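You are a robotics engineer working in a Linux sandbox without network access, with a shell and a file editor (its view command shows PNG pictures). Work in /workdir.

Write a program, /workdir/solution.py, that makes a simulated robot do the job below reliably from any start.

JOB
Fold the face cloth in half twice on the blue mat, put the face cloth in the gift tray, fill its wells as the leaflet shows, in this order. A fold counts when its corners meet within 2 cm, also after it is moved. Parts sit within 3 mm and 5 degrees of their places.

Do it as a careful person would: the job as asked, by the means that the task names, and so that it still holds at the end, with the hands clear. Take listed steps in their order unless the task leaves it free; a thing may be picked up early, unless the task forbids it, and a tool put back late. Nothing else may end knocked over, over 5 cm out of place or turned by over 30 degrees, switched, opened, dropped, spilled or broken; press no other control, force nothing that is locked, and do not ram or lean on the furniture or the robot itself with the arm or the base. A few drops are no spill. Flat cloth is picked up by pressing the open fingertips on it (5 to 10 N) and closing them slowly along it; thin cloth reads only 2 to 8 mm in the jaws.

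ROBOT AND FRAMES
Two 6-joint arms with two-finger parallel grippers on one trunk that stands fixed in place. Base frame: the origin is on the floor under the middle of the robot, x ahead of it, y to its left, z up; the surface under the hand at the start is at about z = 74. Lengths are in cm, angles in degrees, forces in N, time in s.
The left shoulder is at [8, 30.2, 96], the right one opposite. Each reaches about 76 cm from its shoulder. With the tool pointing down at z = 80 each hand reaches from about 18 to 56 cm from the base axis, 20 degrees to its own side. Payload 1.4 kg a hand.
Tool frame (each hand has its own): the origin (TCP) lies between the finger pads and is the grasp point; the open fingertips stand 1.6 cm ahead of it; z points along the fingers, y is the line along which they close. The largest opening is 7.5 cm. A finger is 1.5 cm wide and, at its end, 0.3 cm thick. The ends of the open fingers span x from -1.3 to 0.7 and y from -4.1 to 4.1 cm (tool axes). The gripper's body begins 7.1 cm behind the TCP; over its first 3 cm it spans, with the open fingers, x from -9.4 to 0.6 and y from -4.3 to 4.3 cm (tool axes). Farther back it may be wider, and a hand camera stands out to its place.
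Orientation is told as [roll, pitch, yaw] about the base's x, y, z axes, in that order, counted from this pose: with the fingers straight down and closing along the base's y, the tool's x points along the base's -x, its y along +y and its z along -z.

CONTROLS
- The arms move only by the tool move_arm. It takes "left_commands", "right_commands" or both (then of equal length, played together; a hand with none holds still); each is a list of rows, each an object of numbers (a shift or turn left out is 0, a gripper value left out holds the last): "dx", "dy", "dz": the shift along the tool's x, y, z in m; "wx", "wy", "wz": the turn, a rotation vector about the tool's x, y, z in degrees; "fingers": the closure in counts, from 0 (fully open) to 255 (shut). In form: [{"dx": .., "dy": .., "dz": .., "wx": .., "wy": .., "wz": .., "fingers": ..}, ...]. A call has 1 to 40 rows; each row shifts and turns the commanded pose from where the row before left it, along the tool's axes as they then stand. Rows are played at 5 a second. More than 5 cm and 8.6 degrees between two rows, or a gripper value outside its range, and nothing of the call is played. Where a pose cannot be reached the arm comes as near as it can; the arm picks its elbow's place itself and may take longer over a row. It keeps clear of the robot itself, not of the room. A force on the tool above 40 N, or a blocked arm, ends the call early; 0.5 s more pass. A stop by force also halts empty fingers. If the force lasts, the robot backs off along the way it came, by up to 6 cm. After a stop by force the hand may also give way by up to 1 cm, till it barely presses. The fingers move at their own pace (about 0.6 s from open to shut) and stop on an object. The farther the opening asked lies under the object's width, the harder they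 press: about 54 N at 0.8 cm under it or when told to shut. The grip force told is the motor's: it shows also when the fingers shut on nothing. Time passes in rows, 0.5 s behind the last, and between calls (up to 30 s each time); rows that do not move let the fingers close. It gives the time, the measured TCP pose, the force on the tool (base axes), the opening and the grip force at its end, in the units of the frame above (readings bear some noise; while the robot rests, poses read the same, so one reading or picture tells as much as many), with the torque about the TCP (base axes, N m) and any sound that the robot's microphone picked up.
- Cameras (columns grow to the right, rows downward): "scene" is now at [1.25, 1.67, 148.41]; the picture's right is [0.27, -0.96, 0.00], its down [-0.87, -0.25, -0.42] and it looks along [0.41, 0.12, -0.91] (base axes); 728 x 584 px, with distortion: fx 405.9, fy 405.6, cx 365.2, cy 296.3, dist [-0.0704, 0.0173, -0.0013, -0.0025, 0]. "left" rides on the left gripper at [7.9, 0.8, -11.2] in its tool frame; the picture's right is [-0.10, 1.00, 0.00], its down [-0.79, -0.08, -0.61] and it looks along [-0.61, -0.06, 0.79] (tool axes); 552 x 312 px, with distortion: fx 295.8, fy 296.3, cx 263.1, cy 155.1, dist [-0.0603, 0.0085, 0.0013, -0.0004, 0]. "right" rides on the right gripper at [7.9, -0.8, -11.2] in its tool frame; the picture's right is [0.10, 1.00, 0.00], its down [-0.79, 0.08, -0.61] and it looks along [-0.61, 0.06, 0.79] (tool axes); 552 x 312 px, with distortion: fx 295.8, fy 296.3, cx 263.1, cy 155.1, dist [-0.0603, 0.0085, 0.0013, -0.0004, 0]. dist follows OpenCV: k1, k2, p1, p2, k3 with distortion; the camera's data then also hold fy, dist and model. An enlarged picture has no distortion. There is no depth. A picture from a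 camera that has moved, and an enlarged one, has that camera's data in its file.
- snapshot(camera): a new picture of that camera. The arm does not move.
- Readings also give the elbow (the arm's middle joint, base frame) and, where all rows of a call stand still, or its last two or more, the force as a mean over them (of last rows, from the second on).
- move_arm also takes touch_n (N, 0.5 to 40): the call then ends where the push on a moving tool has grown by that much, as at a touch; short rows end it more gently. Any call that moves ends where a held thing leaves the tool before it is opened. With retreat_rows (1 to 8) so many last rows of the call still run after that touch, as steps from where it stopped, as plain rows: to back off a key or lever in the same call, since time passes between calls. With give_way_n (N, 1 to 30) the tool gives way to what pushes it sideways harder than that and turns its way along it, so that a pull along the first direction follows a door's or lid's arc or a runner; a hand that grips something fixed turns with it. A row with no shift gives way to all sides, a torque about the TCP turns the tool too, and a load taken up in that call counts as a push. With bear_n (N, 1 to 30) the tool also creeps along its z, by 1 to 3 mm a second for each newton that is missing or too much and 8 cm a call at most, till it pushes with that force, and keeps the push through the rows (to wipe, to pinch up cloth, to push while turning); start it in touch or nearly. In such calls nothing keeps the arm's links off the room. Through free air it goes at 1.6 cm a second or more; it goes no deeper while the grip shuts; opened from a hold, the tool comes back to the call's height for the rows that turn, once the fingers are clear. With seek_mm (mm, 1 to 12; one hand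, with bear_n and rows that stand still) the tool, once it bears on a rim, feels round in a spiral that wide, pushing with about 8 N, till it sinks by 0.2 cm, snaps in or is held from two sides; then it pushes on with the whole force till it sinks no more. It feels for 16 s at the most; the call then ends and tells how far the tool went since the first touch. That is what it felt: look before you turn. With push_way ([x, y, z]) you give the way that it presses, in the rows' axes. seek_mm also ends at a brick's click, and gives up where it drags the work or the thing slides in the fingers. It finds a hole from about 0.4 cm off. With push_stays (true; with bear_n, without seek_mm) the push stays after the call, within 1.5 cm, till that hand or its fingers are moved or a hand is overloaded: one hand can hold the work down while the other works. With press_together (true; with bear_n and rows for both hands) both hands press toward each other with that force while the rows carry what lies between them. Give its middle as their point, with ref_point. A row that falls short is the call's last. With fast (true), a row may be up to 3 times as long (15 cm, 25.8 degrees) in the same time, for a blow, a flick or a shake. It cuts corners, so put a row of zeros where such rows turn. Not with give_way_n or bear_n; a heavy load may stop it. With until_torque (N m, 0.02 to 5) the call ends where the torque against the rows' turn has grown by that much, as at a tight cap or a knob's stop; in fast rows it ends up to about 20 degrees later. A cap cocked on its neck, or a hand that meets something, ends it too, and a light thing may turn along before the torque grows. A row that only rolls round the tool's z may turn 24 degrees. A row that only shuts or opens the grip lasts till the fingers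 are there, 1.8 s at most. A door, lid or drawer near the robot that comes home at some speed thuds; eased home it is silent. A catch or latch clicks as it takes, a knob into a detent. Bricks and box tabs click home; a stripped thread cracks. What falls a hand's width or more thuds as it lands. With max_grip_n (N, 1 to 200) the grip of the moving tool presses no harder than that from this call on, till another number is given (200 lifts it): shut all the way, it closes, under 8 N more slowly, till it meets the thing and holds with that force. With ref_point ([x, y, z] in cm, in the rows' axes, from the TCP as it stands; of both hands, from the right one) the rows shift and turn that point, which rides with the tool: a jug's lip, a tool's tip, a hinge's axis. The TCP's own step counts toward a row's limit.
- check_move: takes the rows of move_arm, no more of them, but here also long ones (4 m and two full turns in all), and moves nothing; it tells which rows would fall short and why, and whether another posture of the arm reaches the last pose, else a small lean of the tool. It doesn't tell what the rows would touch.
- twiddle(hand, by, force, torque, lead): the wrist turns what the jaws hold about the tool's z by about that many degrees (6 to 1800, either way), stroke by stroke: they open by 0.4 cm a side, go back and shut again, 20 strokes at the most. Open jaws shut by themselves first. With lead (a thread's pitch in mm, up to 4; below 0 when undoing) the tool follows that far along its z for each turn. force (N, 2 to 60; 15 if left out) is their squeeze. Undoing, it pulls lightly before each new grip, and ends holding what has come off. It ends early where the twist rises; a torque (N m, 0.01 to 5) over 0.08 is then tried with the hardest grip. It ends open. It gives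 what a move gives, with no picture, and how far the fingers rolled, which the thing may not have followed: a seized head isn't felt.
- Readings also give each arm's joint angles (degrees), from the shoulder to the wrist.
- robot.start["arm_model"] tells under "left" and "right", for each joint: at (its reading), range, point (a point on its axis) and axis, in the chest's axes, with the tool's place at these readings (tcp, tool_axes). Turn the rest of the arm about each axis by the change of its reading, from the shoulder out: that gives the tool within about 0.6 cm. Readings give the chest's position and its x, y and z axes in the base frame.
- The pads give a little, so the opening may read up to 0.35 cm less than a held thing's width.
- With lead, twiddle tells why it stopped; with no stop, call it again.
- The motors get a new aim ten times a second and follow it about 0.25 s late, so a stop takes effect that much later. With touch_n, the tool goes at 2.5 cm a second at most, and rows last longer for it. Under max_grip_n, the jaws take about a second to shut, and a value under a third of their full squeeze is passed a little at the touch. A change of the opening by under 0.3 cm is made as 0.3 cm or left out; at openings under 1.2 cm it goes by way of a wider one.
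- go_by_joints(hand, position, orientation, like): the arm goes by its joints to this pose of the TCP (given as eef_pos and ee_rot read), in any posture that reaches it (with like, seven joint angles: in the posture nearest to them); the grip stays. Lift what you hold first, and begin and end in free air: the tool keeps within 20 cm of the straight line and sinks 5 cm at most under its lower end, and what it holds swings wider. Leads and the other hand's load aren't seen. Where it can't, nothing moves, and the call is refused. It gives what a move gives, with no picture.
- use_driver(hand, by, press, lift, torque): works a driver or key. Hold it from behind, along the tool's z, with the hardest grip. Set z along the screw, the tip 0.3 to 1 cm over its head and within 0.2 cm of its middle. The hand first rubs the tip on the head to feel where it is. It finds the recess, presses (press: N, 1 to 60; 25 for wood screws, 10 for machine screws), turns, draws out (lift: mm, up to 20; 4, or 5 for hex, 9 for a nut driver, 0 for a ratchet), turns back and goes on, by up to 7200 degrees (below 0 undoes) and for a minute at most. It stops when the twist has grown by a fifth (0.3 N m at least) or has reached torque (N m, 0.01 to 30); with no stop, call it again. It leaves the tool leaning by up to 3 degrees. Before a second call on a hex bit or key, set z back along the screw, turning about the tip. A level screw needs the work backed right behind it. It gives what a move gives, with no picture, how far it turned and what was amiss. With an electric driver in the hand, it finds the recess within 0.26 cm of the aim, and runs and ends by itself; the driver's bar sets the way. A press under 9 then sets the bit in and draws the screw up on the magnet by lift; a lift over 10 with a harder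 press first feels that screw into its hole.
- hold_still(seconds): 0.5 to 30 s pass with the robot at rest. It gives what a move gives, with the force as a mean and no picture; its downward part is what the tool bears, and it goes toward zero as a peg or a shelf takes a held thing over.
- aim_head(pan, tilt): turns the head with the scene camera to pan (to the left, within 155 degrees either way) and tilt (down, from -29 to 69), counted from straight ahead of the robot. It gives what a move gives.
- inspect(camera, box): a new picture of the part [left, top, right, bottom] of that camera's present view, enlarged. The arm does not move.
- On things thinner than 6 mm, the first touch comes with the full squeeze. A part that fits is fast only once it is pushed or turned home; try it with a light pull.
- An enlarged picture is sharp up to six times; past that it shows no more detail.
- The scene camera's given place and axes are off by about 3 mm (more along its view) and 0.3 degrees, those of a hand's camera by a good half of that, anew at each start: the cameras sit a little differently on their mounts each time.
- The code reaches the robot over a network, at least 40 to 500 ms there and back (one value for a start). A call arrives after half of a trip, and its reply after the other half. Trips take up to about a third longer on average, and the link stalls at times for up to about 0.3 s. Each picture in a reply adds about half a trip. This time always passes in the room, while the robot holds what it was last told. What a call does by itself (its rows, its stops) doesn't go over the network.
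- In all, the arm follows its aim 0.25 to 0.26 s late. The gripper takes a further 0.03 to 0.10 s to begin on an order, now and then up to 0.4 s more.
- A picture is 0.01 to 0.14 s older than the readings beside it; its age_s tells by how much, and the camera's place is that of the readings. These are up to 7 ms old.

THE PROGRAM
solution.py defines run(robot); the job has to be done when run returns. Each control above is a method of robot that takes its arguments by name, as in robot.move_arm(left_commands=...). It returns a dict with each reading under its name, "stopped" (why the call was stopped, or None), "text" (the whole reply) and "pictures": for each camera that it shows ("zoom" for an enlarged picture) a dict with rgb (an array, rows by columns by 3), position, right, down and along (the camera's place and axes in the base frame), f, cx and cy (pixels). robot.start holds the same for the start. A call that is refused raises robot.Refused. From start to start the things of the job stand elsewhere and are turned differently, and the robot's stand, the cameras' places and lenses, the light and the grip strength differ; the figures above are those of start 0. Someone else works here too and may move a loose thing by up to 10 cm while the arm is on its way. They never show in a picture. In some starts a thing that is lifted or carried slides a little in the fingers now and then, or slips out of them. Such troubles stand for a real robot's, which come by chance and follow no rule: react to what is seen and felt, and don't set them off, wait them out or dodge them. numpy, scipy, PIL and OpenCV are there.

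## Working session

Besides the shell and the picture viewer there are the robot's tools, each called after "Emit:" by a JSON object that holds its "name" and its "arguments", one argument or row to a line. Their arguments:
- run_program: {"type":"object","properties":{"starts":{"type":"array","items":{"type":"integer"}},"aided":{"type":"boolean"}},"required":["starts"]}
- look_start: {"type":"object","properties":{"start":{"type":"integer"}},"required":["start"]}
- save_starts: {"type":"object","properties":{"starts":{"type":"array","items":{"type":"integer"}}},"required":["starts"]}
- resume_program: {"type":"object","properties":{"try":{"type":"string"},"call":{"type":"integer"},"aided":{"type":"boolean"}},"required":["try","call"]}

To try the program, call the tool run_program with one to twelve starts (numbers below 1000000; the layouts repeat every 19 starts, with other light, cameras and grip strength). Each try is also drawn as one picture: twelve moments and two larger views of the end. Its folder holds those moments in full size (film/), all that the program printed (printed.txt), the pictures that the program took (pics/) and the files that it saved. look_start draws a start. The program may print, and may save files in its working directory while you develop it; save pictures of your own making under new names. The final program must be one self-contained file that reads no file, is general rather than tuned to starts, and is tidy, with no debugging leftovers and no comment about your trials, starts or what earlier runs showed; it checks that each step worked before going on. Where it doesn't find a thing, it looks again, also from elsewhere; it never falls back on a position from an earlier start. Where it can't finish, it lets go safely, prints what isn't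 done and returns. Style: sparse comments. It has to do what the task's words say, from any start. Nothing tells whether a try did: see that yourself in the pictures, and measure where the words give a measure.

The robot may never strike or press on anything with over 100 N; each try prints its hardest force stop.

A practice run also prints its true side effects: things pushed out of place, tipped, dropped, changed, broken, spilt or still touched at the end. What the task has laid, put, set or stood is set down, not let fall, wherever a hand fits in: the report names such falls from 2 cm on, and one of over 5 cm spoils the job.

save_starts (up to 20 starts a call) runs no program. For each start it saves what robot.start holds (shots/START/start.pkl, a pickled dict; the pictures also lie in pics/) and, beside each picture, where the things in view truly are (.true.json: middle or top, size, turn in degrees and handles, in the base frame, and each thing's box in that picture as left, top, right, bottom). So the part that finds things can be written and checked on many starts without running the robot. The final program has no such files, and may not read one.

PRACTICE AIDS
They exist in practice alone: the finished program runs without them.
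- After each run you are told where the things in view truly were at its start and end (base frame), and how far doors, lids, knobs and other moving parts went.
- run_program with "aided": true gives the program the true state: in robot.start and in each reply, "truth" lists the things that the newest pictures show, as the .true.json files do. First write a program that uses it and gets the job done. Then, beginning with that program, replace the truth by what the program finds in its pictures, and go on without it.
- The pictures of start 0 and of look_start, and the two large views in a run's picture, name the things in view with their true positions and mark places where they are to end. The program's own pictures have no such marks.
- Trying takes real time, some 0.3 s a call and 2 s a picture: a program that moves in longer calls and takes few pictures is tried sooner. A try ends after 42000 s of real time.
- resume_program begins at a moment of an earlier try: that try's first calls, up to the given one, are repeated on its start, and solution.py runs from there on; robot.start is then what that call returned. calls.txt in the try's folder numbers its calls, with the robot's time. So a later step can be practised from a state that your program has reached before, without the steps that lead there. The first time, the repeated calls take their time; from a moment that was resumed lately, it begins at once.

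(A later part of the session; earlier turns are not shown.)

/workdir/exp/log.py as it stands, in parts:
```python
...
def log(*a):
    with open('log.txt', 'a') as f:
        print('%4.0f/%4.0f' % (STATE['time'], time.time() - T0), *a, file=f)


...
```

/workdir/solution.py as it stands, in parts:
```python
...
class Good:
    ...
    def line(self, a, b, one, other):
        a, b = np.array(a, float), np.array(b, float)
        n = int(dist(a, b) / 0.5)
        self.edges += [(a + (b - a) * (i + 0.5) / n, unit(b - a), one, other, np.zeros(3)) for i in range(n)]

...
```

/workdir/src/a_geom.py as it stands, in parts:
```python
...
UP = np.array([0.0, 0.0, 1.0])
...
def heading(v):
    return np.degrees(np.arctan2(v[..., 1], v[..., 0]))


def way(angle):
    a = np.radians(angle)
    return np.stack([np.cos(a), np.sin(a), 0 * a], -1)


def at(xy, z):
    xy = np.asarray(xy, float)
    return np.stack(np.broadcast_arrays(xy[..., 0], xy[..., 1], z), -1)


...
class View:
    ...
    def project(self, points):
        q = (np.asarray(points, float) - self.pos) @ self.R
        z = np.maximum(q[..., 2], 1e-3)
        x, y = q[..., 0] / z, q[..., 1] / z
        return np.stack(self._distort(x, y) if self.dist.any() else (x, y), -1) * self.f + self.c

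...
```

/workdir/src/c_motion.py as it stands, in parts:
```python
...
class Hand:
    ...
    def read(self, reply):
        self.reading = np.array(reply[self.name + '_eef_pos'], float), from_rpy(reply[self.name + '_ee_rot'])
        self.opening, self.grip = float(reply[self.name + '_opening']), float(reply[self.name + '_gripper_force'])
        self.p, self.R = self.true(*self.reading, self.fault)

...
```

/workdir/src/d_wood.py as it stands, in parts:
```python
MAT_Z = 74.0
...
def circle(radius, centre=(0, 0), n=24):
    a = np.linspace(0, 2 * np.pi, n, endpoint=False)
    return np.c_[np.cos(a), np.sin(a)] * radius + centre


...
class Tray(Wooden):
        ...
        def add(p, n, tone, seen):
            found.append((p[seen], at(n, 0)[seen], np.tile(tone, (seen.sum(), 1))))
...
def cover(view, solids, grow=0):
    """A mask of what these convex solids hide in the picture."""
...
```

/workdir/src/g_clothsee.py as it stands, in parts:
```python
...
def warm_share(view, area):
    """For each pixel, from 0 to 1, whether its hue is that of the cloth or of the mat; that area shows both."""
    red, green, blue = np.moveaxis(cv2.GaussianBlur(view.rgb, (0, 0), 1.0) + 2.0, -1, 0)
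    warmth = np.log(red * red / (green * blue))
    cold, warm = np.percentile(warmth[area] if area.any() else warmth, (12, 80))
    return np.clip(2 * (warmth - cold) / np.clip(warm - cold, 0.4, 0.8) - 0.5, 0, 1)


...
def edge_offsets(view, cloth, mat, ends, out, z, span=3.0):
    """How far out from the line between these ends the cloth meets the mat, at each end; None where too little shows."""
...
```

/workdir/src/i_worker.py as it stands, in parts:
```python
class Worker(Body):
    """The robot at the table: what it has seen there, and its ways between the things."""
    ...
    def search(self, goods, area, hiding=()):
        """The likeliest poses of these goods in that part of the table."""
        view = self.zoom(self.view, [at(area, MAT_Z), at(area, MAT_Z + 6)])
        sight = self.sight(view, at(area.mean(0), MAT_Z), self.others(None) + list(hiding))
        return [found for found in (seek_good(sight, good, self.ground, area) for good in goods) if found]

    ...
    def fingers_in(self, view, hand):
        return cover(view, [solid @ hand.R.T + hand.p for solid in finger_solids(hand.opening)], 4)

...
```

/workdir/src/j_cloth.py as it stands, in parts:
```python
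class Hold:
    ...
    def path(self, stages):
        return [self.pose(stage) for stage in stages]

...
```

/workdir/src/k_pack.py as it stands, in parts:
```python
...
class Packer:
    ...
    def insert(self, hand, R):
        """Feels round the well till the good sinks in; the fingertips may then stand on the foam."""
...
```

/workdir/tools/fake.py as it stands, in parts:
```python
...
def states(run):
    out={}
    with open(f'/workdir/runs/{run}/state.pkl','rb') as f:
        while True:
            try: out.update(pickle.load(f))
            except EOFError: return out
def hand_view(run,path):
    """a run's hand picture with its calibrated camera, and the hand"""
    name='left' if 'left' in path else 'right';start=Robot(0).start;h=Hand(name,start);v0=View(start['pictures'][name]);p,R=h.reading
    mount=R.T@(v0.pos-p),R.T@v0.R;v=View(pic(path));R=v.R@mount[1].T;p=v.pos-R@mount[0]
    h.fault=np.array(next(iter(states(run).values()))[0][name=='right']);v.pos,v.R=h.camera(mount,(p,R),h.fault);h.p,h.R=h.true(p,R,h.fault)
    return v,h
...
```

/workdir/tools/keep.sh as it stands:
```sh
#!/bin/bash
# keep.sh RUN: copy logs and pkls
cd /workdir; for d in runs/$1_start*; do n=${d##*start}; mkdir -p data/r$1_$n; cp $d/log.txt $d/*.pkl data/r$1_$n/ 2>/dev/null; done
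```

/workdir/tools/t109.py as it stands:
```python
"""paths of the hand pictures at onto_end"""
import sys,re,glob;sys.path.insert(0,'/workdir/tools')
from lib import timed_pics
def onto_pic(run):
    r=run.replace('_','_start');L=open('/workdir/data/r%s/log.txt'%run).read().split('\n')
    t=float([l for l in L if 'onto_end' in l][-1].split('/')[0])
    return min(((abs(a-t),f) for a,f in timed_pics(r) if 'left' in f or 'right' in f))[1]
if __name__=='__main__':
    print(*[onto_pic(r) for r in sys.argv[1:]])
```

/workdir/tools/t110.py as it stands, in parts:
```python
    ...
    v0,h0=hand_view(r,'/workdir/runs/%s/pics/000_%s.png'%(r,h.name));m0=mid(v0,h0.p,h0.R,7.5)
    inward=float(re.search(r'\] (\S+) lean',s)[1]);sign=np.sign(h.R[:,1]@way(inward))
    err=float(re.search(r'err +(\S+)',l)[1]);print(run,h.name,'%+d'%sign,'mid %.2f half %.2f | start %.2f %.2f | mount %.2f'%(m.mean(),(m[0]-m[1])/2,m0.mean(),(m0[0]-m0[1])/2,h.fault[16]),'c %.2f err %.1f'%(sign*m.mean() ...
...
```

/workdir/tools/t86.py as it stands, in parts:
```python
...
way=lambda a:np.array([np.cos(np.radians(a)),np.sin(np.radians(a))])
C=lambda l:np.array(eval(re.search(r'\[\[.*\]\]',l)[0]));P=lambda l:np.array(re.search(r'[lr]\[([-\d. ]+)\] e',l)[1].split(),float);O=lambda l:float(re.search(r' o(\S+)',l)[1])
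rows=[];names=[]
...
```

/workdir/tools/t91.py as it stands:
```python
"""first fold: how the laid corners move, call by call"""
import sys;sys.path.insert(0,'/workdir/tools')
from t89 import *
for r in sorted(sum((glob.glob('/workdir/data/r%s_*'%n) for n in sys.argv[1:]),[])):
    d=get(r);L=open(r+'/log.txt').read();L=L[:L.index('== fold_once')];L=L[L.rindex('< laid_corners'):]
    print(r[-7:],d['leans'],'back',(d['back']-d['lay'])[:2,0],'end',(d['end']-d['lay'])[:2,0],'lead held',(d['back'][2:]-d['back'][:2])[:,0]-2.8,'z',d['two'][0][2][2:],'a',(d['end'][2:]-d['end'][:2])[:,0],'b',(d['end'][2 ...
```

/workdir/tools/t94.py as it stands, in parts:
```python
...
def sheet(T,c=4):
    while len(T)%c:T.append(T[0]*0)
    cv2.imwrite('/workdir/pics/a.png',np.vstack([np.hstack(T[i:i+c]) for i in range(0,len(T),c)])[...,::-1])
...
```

Emit:
{"name": "run_program", "arguments": {
  "starts": [304,305,306,307,308,309,310,311,312,313,314,321],
  "aided": true
}}

```text
start 304: the program ran to its end; ended at 260 s after 161 calls; force stops 0; side effects: none; picture: runs/040_start304/film.png
truly, at the start (base frame, cm): face cloth middle [45.6, 27.1, 76.1], its own corners [[46.9, 34.5, 74.4], [40.1, 27.3, 74.3], [44.8, 13.0, 74.3], [54.4, 34.1, 74.4]], 34% lying open; blue mat top [57.2, 22.0, 74.0], turned 90.0 degrees; gift tray top [37.0, -9.7, 74.5], turned 95.0 degrees; gift tray middle [43.5, -9.1, 75.4], turned -85.0 degrees; bath oil bottle middle [40.7, 49.9, 78.7], turned -36.0 degrees; balm tin middle [43.1, 42.6, 75.4], turned 86.0 degrees; bath fizzer middle [44.4, 63.6, 76.5], turned 33.0 degrees; lilac soap middle [51.5, 64.0, 77.2], turned -8.0 degrees; nail brush middle [48.8, 44.1, 76.2], turned -83.0 degrees; goods board middle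 [40.9, 57.4, 74.4], turned -93.0 degrees
truly, at the end (base frame, cm): face cloth middle [36.0, -9.5, 75.8], its own corners [[29.0, -15.1, 76.7], [28.2, -14.2, 74.8], [28.4, -14.5, 75.3], [28.6, -16.2, 75.9]], 27% lying open; blue mat top [57.2, 22.0, 74.0], turned 90.0 degrees; gift tray top [37.0, -9.7, 74.5], turned 95.0 degrees; gift tray middle [43.5, -9.1, 75.4], turned -85.0 degrees; bath oil bottle middle [40.7, 49.9, 78.7], turned -36.0 degrees; balm tin middle [43.1, 42.6, 75.4], turned 86.0 degrees; bath fizzer middle [44.4, 63.6, 76.5], turned 33.0 degrees; lilac soap middle [51.5, 64.0, 77.2], turned -8.0 degrees; nail brush middle [48.8, 44.1, 76.2], turned -83.0 degrees; teal t-shirt middle [42.2, -79.0, 76.2], its own corners (two of the hem, then the upper outer ends) [[37.1, -81.3, 74.3], [42.6, -78.4, 74.2], [45.4, -85.2, 74.1], [37.8, -67.5, 74.1]], the middle of its top edge [46.7, -75.5, 74.2], 22% lying open
Trying again, as the left fingers did not catch the cloth well.

start 305: the program ran to its end; ended at 268 s after 146 calls; force stops 0; side effects: none; picture: runs/040_start305/film.png
truly, at the start (base frame, cm): face cloth middle [34.3, 17.5, 76.2], its own corners [[35.4, 25.1, 74.8], [28.9, 17.5, 74.3], [34.0, 3.3, 74.3], [42.2, 24.9, 74.4]], 33% lying open; blue mat top [52.2, 22.0, 74.0], turned 90.0 degrees; gift tray top [28.3, -13.9, 74.5], turned 93.0 degrees; gift tray middle [34.8, -13.6, 75.4], turned -87.0 degrees; bath oil bottle middle [30.9, 39.8, 77.8], turned 45.0 degrees; balm tin middle [29.3, 50.2, 76.3], turned 160.0 degrees; bath fizzer middle [21.6, 63.4, 76.5], turned 139.0 degrees; lilac soap middle [44.6, 64.3, 77.2], turned 126.0 degrees; nail brush middle [42.6, 43.8, 76.4], turned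 56.0 degrees; goods board middle [33.0, 55.0, 74.4], turned -90.0 degrees
truly, at the end (base frame, cm): face cloth middle [27.8, -14.3, 75.7], its own corners [[20.4, -19.0, 76.3], [21.6, -21.0, 74.8], [21.3, -20.7, 75.3], [22.0, -22.1, 76.0]], 26% lying open; blue mat top [52.2, 22.0, 74.0], turned 90.0 degrees; gift tray top [28.3, -13.9, 74.5], turned 93.0 degrees; gift tray middle [34.8, -13.6, 75.4], turned -87.0 degrees; bath oil bottle middle [30.9, 39.8, 77.8], turned 45.0 degrees; balm tin middle [29.3, 50.2, 76.3], turned 160.0 degrees; bath fizzer middle [21.6, 63.4, 76.5], turned 139.0 degrees; lilac soap middle [44.6, 64.3, 77.2], turned 126.0 degrees; nail brush middle [42.6, 43.8, 76.4], turned 56.0 degrees; teal t-shirt middle [37.2, -79.0, 76.2], its own corners (two of the hem, then the upper outer ends) [[32.1, -81.3, 74.3], [37.6, -78.4, 74.2], [40.4, -85.2, 74.1], [32.8, -67.5, 74.1]], the middle of its top edge [41.7, -75.5, 74.2], 22% lying open

start 306: the program ran to its end; ended at 321 s after 177 calls; force stops 0; side effects: none; picture: runs/040_start306/film.png
truly, at the start (base frame, cm): face cloth middle [37.6, 26.1, 76.2], its own corners [[39.1, 33.0, 74.3], [32.2, 25.8, 74.3], [38.3, 12.5, 74.8], [45.4, 33.9, 74.4]], 33% lying open; blue mat top [52.2, 32.0, 74.0], turned 90.0 degrees; gift tray top [26.8, 0.9, 74.5], turned 96.0 degrees; gift tray middle [33.3, 1.6, 75.4], turned -84.0 degrees; bath oil bottle middle [38.3, 64.3, 78.7], turned 126.0 degrees; balm tin middle [34.3, 51.0, 75.4], turned 40.0 degrees; bath fizzer middle [30.9, 69.9, 76.5], turned 87.0 degrees; lilac soap middle [42.8, 74.5, 77.2], turned -133.0 degrees; nail brush middle [28.9, 59.2, 76.6], turned 22.0 degrees; goods board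 middle [33.5, 64.6, 74.4], turned -85.0 degrees
truly, at the end (base frame, cm): face cloth middle [25.7, 0.7, 75.8], its own corners [[18.8, -4.8, 76.8], [18.2, -5.0, 74.8], [18.2, -5.1, 75.3], [18.8, -5.7, 76.0]], 26% lying open; blue mat top [52.2, 32.0, 74.0], turned 90.0 degrees; gift tray top [26.8, 0.9, 74.5], turned 96.0 degrees; gift tray middle [33.3, 1.6, 75.4], turned -84.0 degrees; bath oil bottle middle [38.3, 64.3, 78.7], turned 126.0 degrees; balm tin middle [34.3, 51.0, 75.4], turned 40.0 degrees; bath fizzer middle [30.9, 69.9, 76.5], turned 87.0 degrees; lilac soap middle [42.8, 74.5, 77.2], turned -133.0 degrees; nail brush middle [28.9, 59.2, 76.6], turned 22.0 degrees; teal t-shirt middle [37.2, -69.0, 76.2], its own corners (two of the hem, then the upper outer ends) [[32.1, -71.3, 74.3], [37.6, -68.4, 74.2], [40.4, -75.2, 74.1], [32.8, -57.5, 74.1]], the middle of its top edge [41.7, -65.5, 74.2], 22% lying open

start 307: the program ran to its end; ended at 234 s after 144 calls; force stops 0; side effects: none; picture: runs/040_start307/film.png
truly, at the start (base frame, cm): face cloth middle [38.1, 17.6, 76.2], its own corners [[41.5, 24.7, 74.3], [33.3, 19.3, 74.3], [34.2, 3.9, 74.3], [48.1, 21.7, 74.5]], 33% lying open; blue mat top [52.2, 17.0, 74.0], turned 90.0 degrees; gift tray top [31.8, -14.4, 74.5], turned 75.0 degrees; gift tray middle [38.1, -16.1, 75.4], turned -105.0 degrees; bath oil bottle middle [28.8, 32.2, 77.8], turned -138.0 degrees; balm tin middle [24.8, 39.6, 76.0], turned 166.0 degrees; bath fizzer middle [33.1, 61.0, 76.1], turned 176.0 degrees; lilac soap middle [45.6, 55.7, 77.2], turned -45.0 degrees; nail brush middle [37.7, 32.6, 75.7], turned -44.0 degrees; goods board middle [33.0, 50.0, 74.4],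 turned -90.0 degrees
truly, at the end (base frame, cm): face cloth middle [31.4, -14.1, 75.8], its own corners [[23.9, -18.4, 77.6], [25.4, -18.0, 74.8], [24.2, -18.8, 74.8], [23.5, -19.2, 76.4]], 26% lying open; blue mat top [52.2, 17.0, 74.0], turned 90.0 degrees; gift tray top [31.8, -14.4, 74.5], turned 75.0 degrees; gift tray middle [38.1, -16.1, 75.4], turned -105.0 degrees; bath oil bottle middle [28.8, 32.2, 77.8], turned -138.0 degrees; balm tin middle [24.8, 39.6, 76.0], turned 166.0 degrees; bath fizzer middle [33.1, 61.0, 76.1], turned 176.0 degrees; lilac soap middle [45.6, 55.7, 77.2], turned -45.0 degrees; nail brush middle [37.7, 32.6, 75.7], turned -44.0 degrees

start 308: the program ran to its end; ended at 297 s after 161 calls; force stops 0; side effects: none; picture: runs/040_start308/film.png
truly, at the start (base frame, cm): face cloth middle [38.9, 7.5, 76.0], its own corners [[41.4, 14.5, 74.3], [33.5, 8.8, 74.3], [36.0, -6.6, 74.3], [49.2, 13.2, 74.4]], 35% lying open; blue mat top [52.2, 12.0, 74.0], turned 90.0 degrees; gift tray top [28.5, -18.9, 74.5], turned 98.0 degrees; gift tray middle [35.0, -18.0, 75.4], turned -82.0 degrees; bath oil bottle middle [27.8, 30.5, 77.8], turned 175.0 degrees; balm tin middle [36.3, 29.6, 75.4], turned -171.0 degrees; bath fizzer middle [40.6, 51.4, 76.5], turned -91.0 degrees; lilac soap middle [27.6, 53.6, 77.2], turned -163.0 degrees; nail brush middle [34.5, 36.7, 76.6], turned 157.0 degrees; goods board middle [35.8, 45.3, 74.4], turned -90.0 degrees
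truly, at the end (base frame, cm): face cloth middle [28.7, -19.1, 75.8], its own corners [[22.5, -25.6, 76.5], [22.6, -25.7, 74.8], [23.1, -26.1, 75.3], [22.0, -26.3, 75.8]], 26% lying open; blue mat top [52.2, 12.0, 74.0], turned 90.0 degrees; gift tray top [28.5, -18.9, 74.5], turned 98.0 degrees; gift tray middle [35.0, -18.0, 75.4], turned -82.0 degrees; bath oil bottle middle [27.8, 30.5, 77.8], turned 175.0 degrees; balm tin middle [36.3, 29.6, 75.4], turned -171.0 degrees; bath fizzer middle [40.6, 51.4, 76.5], turned -91.0 degrees; lilac soap middle [27.6, 53.6, 77.2], turned -163.0 degrees; nail brush middle [34.5, 36.7, 76.6], turned 157.0 degrees

start 309: the program ran to its end; ended at 301 s after 167 calls; force stops 0; side effects: none; picture: runs/040_start309/film.png
truly, at the start (base frame, cm): face cloth middle [34.0, 16.1, 76.2], its own corners [[36.6, 23.2, 74.4], [28.7, 16.7, 74.3], [31.8, 3.0, 76.2], [44.1, 21.4, 74.4]], 34% lying open; blue mat top [52.2, 22.0, 74.0], turned 90.0 degrees; gift tray top [32.3, -7.3, 74.5], turned 86.0 degrees; gift tray middle [38.8, -7.8, 75.4], turned -94.0 degrees; bath oil bottle middle [24.4, 37.4, 77.8], turned -69.0 degrees; balm tin middle [37.2, 38.8, 75.4], turned -76.0 degrees; bath fizzer middle [20.2, 68.6, 76.1], turned -158.0 degrees; lilac soap middle [41.7, 60.8, 77.2], turned -74.0 degrees; nail brush middle [43.8, 47.4, 76.6], turned 7.0 degrees; goods board middle [33.8, 57.7, 74.4], turned -98.0 degrees
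truly, at the end (base frame, cm): face cloth middle [32.5, -7.4, 75.8], its own corners [[24.5, -11.0, 76.6], [24.4, -11.4, 74.8], [23.8, -11.7, 75.4], [24.8, -12.2, 76.1]], 26% lying open; blue mat top [52.2, 22.0, 74.0], turned 90.0 degrees; gift tray top [32.3, -7.3, 74.5], turned 86.0 degrees; gift tray middle [38.8, -7.8, 75.4], turned -94.0 degrees; bath oil bottle middle [24.4, 37.4, 77.8], turned -69.0 degrees; balm tin middle [37.2, 38.8, 75.4], turned -76.0 degrees; bath fizzer middle [20.2, 68.6, 76.1], turned -158.0 degrees; lilac soap middle [41.7, 60.8, 77.2], turned -74.0 degrees; nail brush middle [43.8, 47.4, 76.6], turned 7.0 degrees; teal t-shirt middle [37.2, -79.0, 76.2], its own corners (two of the hem, then the upper outer ends) [[32.2, -81.3, 74.3], [37.6, -78.4, 74.2], [40.5, -85.2, 74.1], [32.8, -67.5, 74.1]], the middle of its top edge [41.8, -75.5, 74.2], 22% lying open

start 310: the program ran to its end; ended at 240 s after 137 calls; force stops 0; side effects: none; picture: runs/040_start310/film.png
truly, at the start (base frame, cm): face cloth middle [38.9, 13.5, 76.2], its own corners [[39.0, 21.3, 74.7], [33.6, 13.0, 74.3], [41.7, -0.3, 74.3], [46.5, 21.3, 74.5]], 33% lying open; blue mat top [52.2, 12.0, 74.0], turned 90.0 degrees; gift tray top [30.9, -19.9, 74.5], turned 79.0 degrees; gift tray middle [37.2, -21.2, 75.4], turned -101.0 degrees; bath oil bottle middle [32.7, 29.2, 77.8], turned 142.0 degrees; balm tin middle [43.2, 27.7, 75.4], turned -120.0 degrees; bath fizzer middle [25.2, 49.8, 76.5], turned -57.0 degrees; lilac soap middle [39.6, 54.0, 77.2], turned -158.0 degrees; nail brush middle [43.1, 45.7, 76.6], turned 8.0 degrees; goods board middle [37.8, 46.6, 74.4], turned -83.0 degrees
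truly, at the end (base frame, cm): face cloth middle [31.7, -19.9, 75.8], its own corners [[22.9, -23.0, 76.3], [23.6, -23.9, 74.8], [23.6, -24.0, 75.3], [23.4, -24.7, 76.0]], 27% lying open; blue mat top [52.2, 12.0, 74.0], turned 90.0 degrees; gift tray top [30.9, -19.9, 74.5], turned 79.0 degrees; gift tray middle [37.2, -21.2, 75.4], turned -101.0 degrees; bath oil bottle middle [32.7, 29.2, 77.8], turned 142.0 degrees; balm tin middle [43.2, 27.7, 75.4], turned -120.0 degrees; bath fizzer middle [25.2, 49.8, 76.5], turned -57.0 degrees; lilac soap middle [39.6, 54.0, 77.2], turned -158.0 degrees; nail brush middle [43.1, 45.7, 76.6], turned 8.0 degrees

start 311: the program ran to its end; ended at 278 s after 140 calls; force stops 0; side effects: none; picture: runs/040_start311/film.png
truly, at the start (base frame, cm): face cloth middle [35.1, 10.2, 76.2], its own corners [[35.1, 17.6, 74.3], [30.1, 9.0, 74.3], [39.6, -3.3, 74.3], [41.7, 18.8, 74.4]], 33% lying open; blue mat top [52.2, 17.0, 74.0], turned 90.0 degrees; gift tray top [29.7, -16.2, 74.5], turned 91.0 degrees; gift tray middle [36.2, -16.1, 75.4], turned -89.0 degrees; bath oil bottle middle [37.0, 46.6, 78.7], turned 50.0 degrees; balm tin middle [39.7, 32.8, 75.4], turned -127.0 degrees; bath fizzer middle [46.6, 59.9, 76.1], turned 124.0 degrees; lilac soap middle [38.8, 58.1, 77.2], turned -35.0 degrees; nail brush middle [29.2, 39.3, 76.4], turned 116.0 degrees; goods board middle [35.3, 49.9, 74.4], turned -94.0 degrees
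truly, at the end (base frame, cm): face cloth middle [29.1, -15.7, 75.8], its own corners [[21.5, -21.0, 76.6], [21.7, -20.6, 74.8], [21.6, -20.6, 75.3], [21.6, -22.4, 75.9]], 27% lying open; blue mat top [52.2, 17.0, 74.0], turned 90.0 degrees; gift tray top [29.7, -16.2, 74.5], turned 91.0 degrees; gift tray middle [36.2, -16.1, 75.4], turned -89.0 degrees; bath oil bottle middle [37.0, 46.6, 78.7], turned 50.0 degrees; balm tin middle [39.7, 32.8, 75.4], turned -127.0 degrees; bath fizzer middle [46.6, 59.9, 76.1], turned 124.0 degrees; lilac soap middle [38.8, 58.1, 77.2], turned -35.0 degrees; nail brush middle [22.4, 35.5, 75.7], turned 137.0 degrees

start 312: the program ran to its end; ended at 325 s after 163 calls; force stops 0; side effects: none; picture: runs/040_start312/film.png
truly, at the start (base frame, cm): face cloth middle [34.2, 9.8, 76.2], its own corners [[36.8, 16.9, 74.8], [28.9, 10.5, 74.3], [31.7, -4.2, 74.3], [43.5, 15.4, 74.4]], 33% lying open; blue mat top [52.2, 12.0, 74.0], turned 90.0 degrees; gift tray top [32.2, -21.6, 74.5], turned 91.0 degrees; gift tray middle [38.7, -21.5, 75.4], turned -89.0 degrees; bath oil bottle middle [42.5, 29.4, 77.8], turned 71.0 degrees; balm tin middle [32.7, 27.6, 75.4], turned 137.0 degrees; lilac soap middle [43.4, 55.9, 77.0], turned -76.0 degrees; nail brush middle [24.9, 33.7, 76.3], turned -118.0 degrees; goods board middle [34.1, 45.4, 74.4], turned -91.0 degrees; gift set leaflet middle [70.3, 18.8, 87.3], turned -79.0 degrees
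truly, at the end (base frame, cm): face cloth middle [30.9, -21.8, 75.7], its own corners [[23.6, -26.7, 76.7], [23.9, -27.2, 74.8], [24.3, -27.7, 75.3], [23.2, -28.0, 75.9]], 27% lying open; blue mat top [52.2, 12.0, 74.0], turned 90.0 degrees; gift tray top [32.2, -21.6, 74.5], turned 91.0 degrees; gift tray middle [38.7, -21.5, 75.4], turned -89.0 degrees; bath oil bottle middle [42.5, 29.4, 77.8], turned 71.0 degrees; balm tin middle [32.7, 27.6, 75.4], turned 137.0 degrees; bath fizzer middle [20.2, 55.8, 76.2], turned -132.0 degrees; lilac soap middle [43.4, 55.9, 77.0], turned -76.0 degrees; nail brush middle [24.9, 33.7, 76.3], turned -118.0 degrees

start 313: the program ran to its end; ended at 240 s after 138 calls; force stops 0; side effects: none; picture: runs/040_start313/film.png
truly, at the start (base frame, cm): face cloth middle [39.0, 22.8, 76.0], its own corners [[40.0, 30.3, 74.4], [33.3, 22.9, 74.3], [39.5, 8.5, 74.3], [47.5, 30.5, 74.4]], 35% lying open; blue mat top [52.2, 27.0, 74.0], turned 90.0 degrees; gift tray top [29.3, -0.3, 74.5], turned 70.0 degrees; gift tray middle [35.4, -2.5, 75.4], turned -110.0 degrees; bath oil bottle middle [41.9, 60.7, 78.7], turned 41.0 degrees; balm tin middle [44.7, 43.9, 75.4], turned -49.0 degrees; bath fizzer middle [18.1, 61.1, 76.1], turned 58.0 degrees; lilac soap middle [29.8, 70.7, 77.0], turned 80.0 degrees; nail brush middle [31.8, 53.6, 76.6], turned 55.0 degrees; goods board middle [33.0, 60.0, 74.4], turned -90.0 degrees
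truly, at the end (base frame, cm): face cloth middle [29.0, 0.4, 75.7], its own corners [[20.3, -0.8, 76.7], [20.2, -0.7, 74.8], [19.9, -1.1, 75.3], [19.6, -2.4, 76.0]], 26% lying open; blue mat top [52.2, 27.0, 74.0], turned 90.0 degrees; gift tray top [29.3, -0.3, 74.5], turned 70.0 degrees; gift tray middle [35.4, -2.5, 75.4], turned -110.0 degrees; bath oil bottle middle [41.9, 60.7, 78.7], turned 41.0 degrees; balm tin middle [44.7, 43.9, 75.4], turned -49.0 degrees; bath fizzer middle [18.1, 61.1, 76.1], turned 58.0 degrees; lilac soap middle [29.8, 70.7, 77.0], turned 80.0 degrees; nail brush middle [31.8, 53.6, 76.6], turned 55.0 degrees; teal t-shirt middle [37.2, -74.0, 76.2], its own corners (two of the hem, then the upper outer ends) [[32.2, -76.3, 74.3], [37.6, -73.4, 74.2], [40.5, -80.2, 74.1], [32.8, -62.5, 74.1]], the middle of its top edge [41.7, -70.5, 74.2], 22% lying open

start 314: the program ran to its end; ended at 257 s after 143 calls; force stops 0; side effects: none; picture: runs/040_start314/film.png
truly, at the start (base frame, cm): face cloth middle [41.5, 27.1, 76.3], its own corners [[46.2, 32.1, 74.3], [37.1, 29.1, 74.3], [36.1, 14.2, 74.3], [51.7, 30.0, 74.4]], 31% lying open; blue mat top [62.2, 27.0, 74.0], turned 90.0 degrees; gift tray top [40.9, -1.0, 74.5], turned 73.0 degrees; gift tray middle [47.1, -3.0, 75.4], turned -107.0 degrees; bath oil bottle middle [43.0, 58.2, 78.7], turned -131.0 degrees; balm tin middle [35.7, 51.4, 76.3], turned -60.0 degrees; bath fizzer middle [42.0, 64.5, 76.5], turned 114.0 degrees; lilac soap middle [49.2, 65.7, 77.2], turned 178.0 degrees; nail brush middle [44.5, 48.4, 76.4], turned 105.0 degrees; goods board middle [43.5, 59.6, 74.4], turned -91.0 degrees
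truly, at the end (base frame, cm): face cloth middle [40.5, -1.0, 75.8], its own corners [[32.3, -4.5, 76.6], [31.8, -4.4, 74.8], [32.0, -4.4, 75.4], [32.2, -4.8, 75.9]], 25% lying open; blue mat top [62.2, 27.0, 74.0], turned 90.0 degrees; gift tray top [40.9, -1.0, 74.5], turned 73.0 degrees; gift tray middle [47.1, -3.0, 75.4], turned -107.0 degrees; bath oil bottle middle [43.0, 58.2, 78.7], turned -131.0 degrees; balm tin middle [35.7, 51.4, 76.3], turned -60.0 degrees; bath fizzer middle [42.0, 64.5, 76.5], turned 114.0 degrees; lilac soap middle [49.2, 65.7, 77.2], turned 178.0 degrees; nail brush middle [44.5, 48.4, 76.4], turned 105.0 degrees; teal t-shirt middle [47.2, -74.0, 76.2], its own corners (two of the hem, then the upper outer ends) [[42.2, -76.3, 74.3], [47.6, -73.4, 74.2], [50.5, -80.2, 74.1], [42.8, -62.5, 74.1]], the middle of its top edge [51.7, -70.5, 74.2], 22% lying open

start 321: the program ran to its end; ended at 242 s after 142 calls; force stops 0; side effects: none; picture: runs/040_start321/film.png
truly, at the start (base frame, cm): face cloth middle [36.9, 30.5, 76.2], its own corners [[37.7, 38.3, 74.3], [31.8, 30.2, 74.3], [37.8, 16.3, 74.3], [45.7, 37.4, 74.4]], 33% lying open; blue mat top [52.2, 27.0, 74.0], turned 90.0 degrees; gift tray top [26.8, -3.8, 74.5], turned 77.0 degrees; gift tray middle [33.2, -5.3, 75.4], turned -103.0 degrees; bath oil bottle middle [28.2, 43.5, 77.8], turned -31.0 degrees; balm tin middle [37.8, 44.8, 75.4], turned -28.0 degrees; bath fizzer middle [25.2, 70.7, 76.1], turned -118.0 degrees; lilac soap middle [35.9, 64.0, 77.2], turned -123.0 degrees; nail brush middle [33.9, 54.8, 76.6], turned 46.0 degrees; goods board middle [33.0, 60.0, 74.4], turned -90.0 degrees
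truly, at the end (base frame, cm): face cloth middle [26.2, -2.6, 75.8], its own corners [[18.9, -7.4, 76.3], [18.0, -6.3, 74.8], [19.3, -8.0, 75.1], [19.2, -8.8, 75.6]], 26% lying open; blue mat top [52.2, 27.0, 74.0], turned 90.0 degrees; gift tray top [26.8, -3.8, 74.5], turned 77.0 degrees; gift tray middle [33.2, -5.3, 75.4], turned -103.0 degrees; bath oil bottle middle [28.2, 43.5, 77.8], turned -31.0 degrees; balm tin middle [37.8, 44.8, 75.4], turned -28.0 degrees; bath fizzer middle [25.2, 70.7, 76.1], turned -118.0 degrees; lilac soap middle [35.9, 64.0, 77.2], turned -123.0 degrees; nail brush middle [33.9, 54.8, 76.6], turned 46.0 degrees; teal t-shirt middle [37.2, -74.0, 76.2], its own corners (two of the hem, then the upper outer ends) [[32.1, -76.3, 74.3], [37.6, -73.4, 74.2], [40.4, -80.2, 74.1], [32.8, -62.5, 74.1]], the middle of its top edge [41.7, -70.5, 74.2], 22% lying open
```

```bash
cd /workdir; tools/keep.sh 040; python3 tools/t76.py 040 2>&1 | cut -c1-170; python3 tools/t78.py 040 | cut -c1-200; python3 tools/t91.py 040 | cut -c1-200
```

```text
040_304 one [0.5 0.8 0.1 1.4] mat [0.1 0.8 0.5 2.7 0.5 1.6] 2.7 d [ 0.1 -0.5 -0.3 -0.7  0.2 -0.6] 2.0
040_305 one [-0.   0.4  0.1  1. ] mat [-0.5  0.4  0.5  2.  -0.2 -0.6] 2.7 d [ 0.2 -0.7 -0.1 -0.9 -0.9 -1.5] 3.5
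040_306 one [0.26 0.59 0.18 1.29] mat [-0.2  0.7  0.4  1.2  0.3  0.5] 1.3 d [ 0.2 -0.6  0.1 -0.5  0.3 -0.6] 0.9
040_307 one [ 0.41  1.09 -0.19  1.2 ] mat [-0.1  1.   0.2  1.7  0.4  0.8] 1.7 d [-0.9  0.  -1.8 -0.1 -1.8 -0.1] 2.2
040_308 one [ 0.31  0.74 -0.65  1.23] mat [ 0.   0.8 -0.9  1.  -0.1  0.4] 1.4 d [ 0.4 -0.3  0.3 -0.5  0.1 -0.5] 1.1
040_309 one [-0.5   0.1   0.48  1.7 ] mat [-0.8  0.2  0.7  0.7  0.8 -0.8] 1.9 d [ 0.2  0.2 -0.2  0.  -0.7  0.4] 1.2
040_310 one [0.39 0.66 0.2  0.78] mat [-0.1  0.7 -0.1  1.5 -0.5  0.1] 1.5 d [ 0.1 -0.6  0.1 -0.7 -0.4 -0.8] 1.8
040_311 one [0.4  0.5  0.01 0.7 ] mat [ 0.   0.7 -0.1  2.4 -0.4  1.1] 2.4 d [-0.1 -0.7 -0.  -0.6  0.2 -0.7] 1.8
040_312 one [ 0.41  0.69 -0.58  1.41] mat [ 0.1  0.8 -0.7  1.1  0.   0.1] 1.3 d [ 0.3 -0.3 -0.  -0.3 -0.3 -0.6] 1.4
040_313 one [ 0.06  0.8  -0.05  1.  ] mat [-0.3  0.8  0.2  2.5 -0.1  1.2] 2.5 d [ 0.2 -0.3 -0.2 -0.7  0.2 -1.1] 1.8
040_314 one [-0.02  0.2   0.47  1.74] mat [-0.5  0.3  0.1  0.4 -0.2 -0. ] 0.6 d [ 0.7 -0.3  0.4 -0.1  0.7 -0. ] 0.6
040_321 one [0.19 0.8  0.49 1.21] mat [-0.3  0.8  0.2  1.4 -0.4  0.1] 1.4 d [1.9 0.6 1.5 0.8 1.5 0.8] 2.8
mat [-0.22  0.66  0.08  1.56  0.01  0.37] [0.27 0.23 0.46 0.7  0.39 0.68]
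d [ 0.27 -0.29 -0.04 -0.36 -0.08 -0.45] [0.62 0.38 0.71 0.45 0.8  0.6 ]
now (np.float64(0.562662616798075), np.float64(0.5), np.float64(1.9981239880423214))
static lead, moving lead, aside, end shift, end run [ 0.   -0.24  0.28  0.37 -0.56] (np.float64(0.49223378160268383), np.float64(0.4097222222222222), np.float64(1.8576518
040_304  1 l lean   0 n 2 sight  0.20 depth 3.9 flap 5.4 drag  0.0 o0.76 onto  0.64 hand -3.0 z4.8 held -0.5 -1.7 open  2.5  0.1 land 4.9 3.8 err  1.8 sum 1.9 t77.1
040_305  1 l lean   0 n 1 sight -0.05 depth 4.2 flap 4.6 drag  0.0 o0.81 onto  0.57 hand -2.5 z4.3 held  0.7  0.4 open  2.9  1.2 land 4.1 1.5 err  0.5 sum 3.0 t77.6
040_306  1 l lean   0 n 1 sight  0.51 depth 4.1 flap 4.6 drag -0.1 o0.59 onto  0.34 hand -2.9 z4.6 held  1.7 -1.8 open  2.5  1.3 land 3.5 2.8 err  0.5 sum 1.4 t77.0
040_307  1 l lean   0 n 1 sight  0.61 depth 4.1 flap 4.6 drag -0.2 o0.63 onto  0.35 hand -2.3 z4.8 held  0.6 -2.4 open  2.1  0.6 land 3.0 2.1 err  0.8 sum 1.9 t77.1
040_308  1 l lean  15 n 1 sight  0.89 depth 3.5 flap 4.2 drag  0.0 o0.66 onto  0.37 hand -2.8 z4.6 held  1.3 -2.7 open  2.4  1.4 land 3.1 2.5 err  0.3 sum 1.4 t77.1
040_309  1 l lean   0 n 1 sight  0.79 depth 4.0 flap 4.2 drag  0.0 o0.84 onto  0.20 hand -2.7 z4.7 held  1.4 -1.0 open  2.6  0.8 land 3.2 1.7 err -0.2 sum 1.7 t77.5
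040_310  1 l lean   0 n 1 sight  0.82 depth 2.9 flap 3.4 drag  0.0 o0.60 onto  0.10 hand -3.9 z4.7 held  2.6 -2.1 open  4.1  2.8 land 4.8 3.4 err  0.5 sum 2.1 t77.1
040_311  1 l lean   0 n 1 sight  1.06 depth 3.3 flap 3.9 drag -0.1 o0.72 onto  0.45 hand -3.0 z4.8 held  2.3 -2.1 open  3.3  1.5 land 4.8 3.5 err  1.4 sum 2.0 t77.3
040_312  1 l lean  15 n 1 sight  0.65 depth 3.6 flap 4.2 drag  0.0 o0.86 onto  0.78 hand -2.4 z4.5 held  0.7 -0.8 open  2.5  1.4 land 2.8 1.8 err  0.2 sum 1.8 t77.2
040_313  1 l lean   0 n 1 sight  1.01 depth 3.5 flap 4.1 drag -0.1 o0.70 onto  0.26 hand -2.8 z4.5 held  2.4 -2.4 open  3.3  1.6 land 4.6 3.3 err  1.5 sum 2.1 t77.1
040_314  1 l lean   0 n 1 sight  0.65 depth 3.8 flap 4.1 drag -0.2 o0.65 onto  0.37 hand -2.9 z4.5 held  1.5 -2.6 open  2.4  1.7 land 3.1 2.7 err  0.0 sum 0.7 t76.9
040_321  1 l lean   0 n 1 sight  1.17 depth 3.1 flap 3.6 drag -0.1 o0.68 onto  0.21 hand -3.2 z4.5 held  1.2 -0.2 open  3.3  2.3 land 3.9 2.6 err  0.3 sum 2.1 t77.6
040_304 [30, 10] back [ 0.0  0.0] end [ 0.0  0.0] lead held [ 0.4  1.2] z [ 2.6  3.0] a [ 0.5  0.1] b [-0.8 -1.4] [ 0.1 -1.5] [0.3 0.2]
040_305 [20, 10] back [ 0.0  0.0] end [ 0.0  0.0] lead held [ 0.1  0.4] z [ 2.0  2.9] a [-0.0  0.1] b [-0.4 -1.0] [ 1.  -0.4] [-0.7  0.1] [ 0.5 -0.1]
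040_306 [30, 10] back [ 0.0  0.0] end [ 0.0  0.0] lead held [ 1.0  0.5] z [ 2.6  2.7] a [ 0.3  0.2] b [-0.6 -1.3] [-1.3 -0.5] [-0.   0.2]
040_307 [20, 10] back [-0.1  0.0] end [-0.2  0.0] lead held [ 0.4  1.1] z [ 2.0  3.3] a [ 0.4 -0.2] b [-1.1 -1.2] [ 0.1 -1.6] [-0.1 -0.6] [ 0.1 -0.4]
040_308 [20, 10] back [ 0.0 -0.1] end [ 0.0 -0.1] lead held [ 0.6  0.3] z [ 2.3  2.7] a [ 0.3 -0.7] b [-0.7 -1.2] [-1.3  1.1] [ 0.8 -0.1] [-0.1 -0. ]
040_309 [20, 10] back [-0.1  0.0] end [-0.2  0.0] lead held [-0.9  1.3] z [ 2.2  2.3] a [-0.5  0.5] b [-0.1 -1.7] [ 2.9 -0.8] [ 2.  -0.3] [ 2.  -0.2]
040_310 [20, 10] back [ 0.0  0.0] end [-0.0  0.0] lead held [ 0.4  1.3] z [ 1.9  3.2] a [ 0.4  0.2] b [-0.7 -0.8] [0.4 0.2]
040_311 [10, 30] back [ 0.0  0.0] end [ 0.0  0.0] lead held [ 0.9  1.8] z [ 2.4  3.8] a [ 0.4  0.0] b [-0.5 -0.7] [-0.6 -0.7] [ 0.2 -0.3]
040_312 [20, 10] back [ 0.0 -0.0] end [ 0.0 -0.0] lead held [ 0.8 -0.4] z [ 2.2  2.4] a [ 0.4 -0.6] b [-0.7 -1.4] [-0.4  0.9] [0.6 0.2]
040_313 [30, 10] back [ 0.0  0.0] end [ 0.0  0.0] lead held [ 0.5  1.3] z [ 2.8  2.8] a [ 0.1 -0.1] b [-0.8 -1.0] [-0.1 -0.3]
040_314 [30, 10] back [-0.2  0.0] end [-0.3  0.0] lead held [-0.6  1.4] z [ 2.0  2.2] a [-0.0  0.5] b [-0.2 -1.7] [ 2.  -0.6] [ 1.9 -0.3] [ 2. -0.]
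040_321 [30, 10] back [-0.1  0.0] end [-0.2  0.0] lead held [-0.1  2.3] z [ 2.1  2.3] a [ 0.2  0.5] b [-0.8 -1.2] [ 0.7 -0.1] [0.6 0.3]
```

```bash
cd /workdir; cat > tools/t113.py <<'E'
"""onto_end pictures with the true corners and the edge found"""
import sys;sys.path.insert(0,'/workdir/tools')
from fake import *
from t109 import onto_pic
import re
def onto(run):
    r=run.replace('_','_start');f=onto_pic(run);v,h=hand_view(r,f);L=open('/workdir/data/r%s/log.txt'%run).read().split('\n')
    k=[n for n,q in enumerate(L) if 'onto_end' in q][-1];C=np.array(eval(re.search(r'\[\[.*\]\]',L[k-1])[0]))
    _,ahead,side=list(states(r).values())[0]
    s=[q for q in L[:k] if 'sighted' in q][-1];inward=float(re.search(r'\] (\S+) lean',s)[1]);out=way(inward)
    q=[q for q in L[:k] if '< quad' in q][-1];Q=np.array(re.findall(r'-?\d+\.?\d*',q.split('quad')[1]),float).reshape(4,2);corner=Q[[0,3]][::-side][1]
    ah=heading(Q[2]-Q[1])-90;ends=at(corner,MAT_Z)+way(ah)*[[0.5],[11]]
    h.opening=0.7;shown=Worker.fingers_in(None,v,h)==0
    cloth=warm_share(v,shown&(cover(v,[np.vstack([ends-3.2*out,ends+4.2*out])])>0))
    off=edge_offsets(v,cloth*shown,(1-cloth)*shown,ends[:,:2],out,MAT_Z+1.2,3.2)
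    return v,h,C,ends+UP*1.2+out*off[:,None],out,off
if __name__=='__main__':
  ims=[]
  for run in sys.argv[1:]:
    v,h,C,E,out,off=onto(run);im=cv2.resize(v.rgb,None,fx=2,fy=2,interpolation=cv2.INTER_CUBIC);P=lambda p:tuple((2*v.project(p)+0.5).round().astype(int).tolist())
    cv2.line(im,P(E[0]),P(E[1]),(255,0,0),1)
    for i,c in enumerate(C): cv2.circle(im,P(c),4,(0,160,0),2);cv2.putText(im,str(i),tuple(np.add(P(c),(6,-4)).tolist()),0,0.5,(0,120,0),2)
    im=im[:460,130:730].copy();cv2.putText(im,run+' off %.1f %.1f'%tuple(off),(3,450),0,0.6,(255,255,0),2);ims.append(im)
  sheet(ims,3)
E
python3 tools/t113.py 039_286 040_311 040_313 039_295 039_298 040_314
```

```text
(no output)
```

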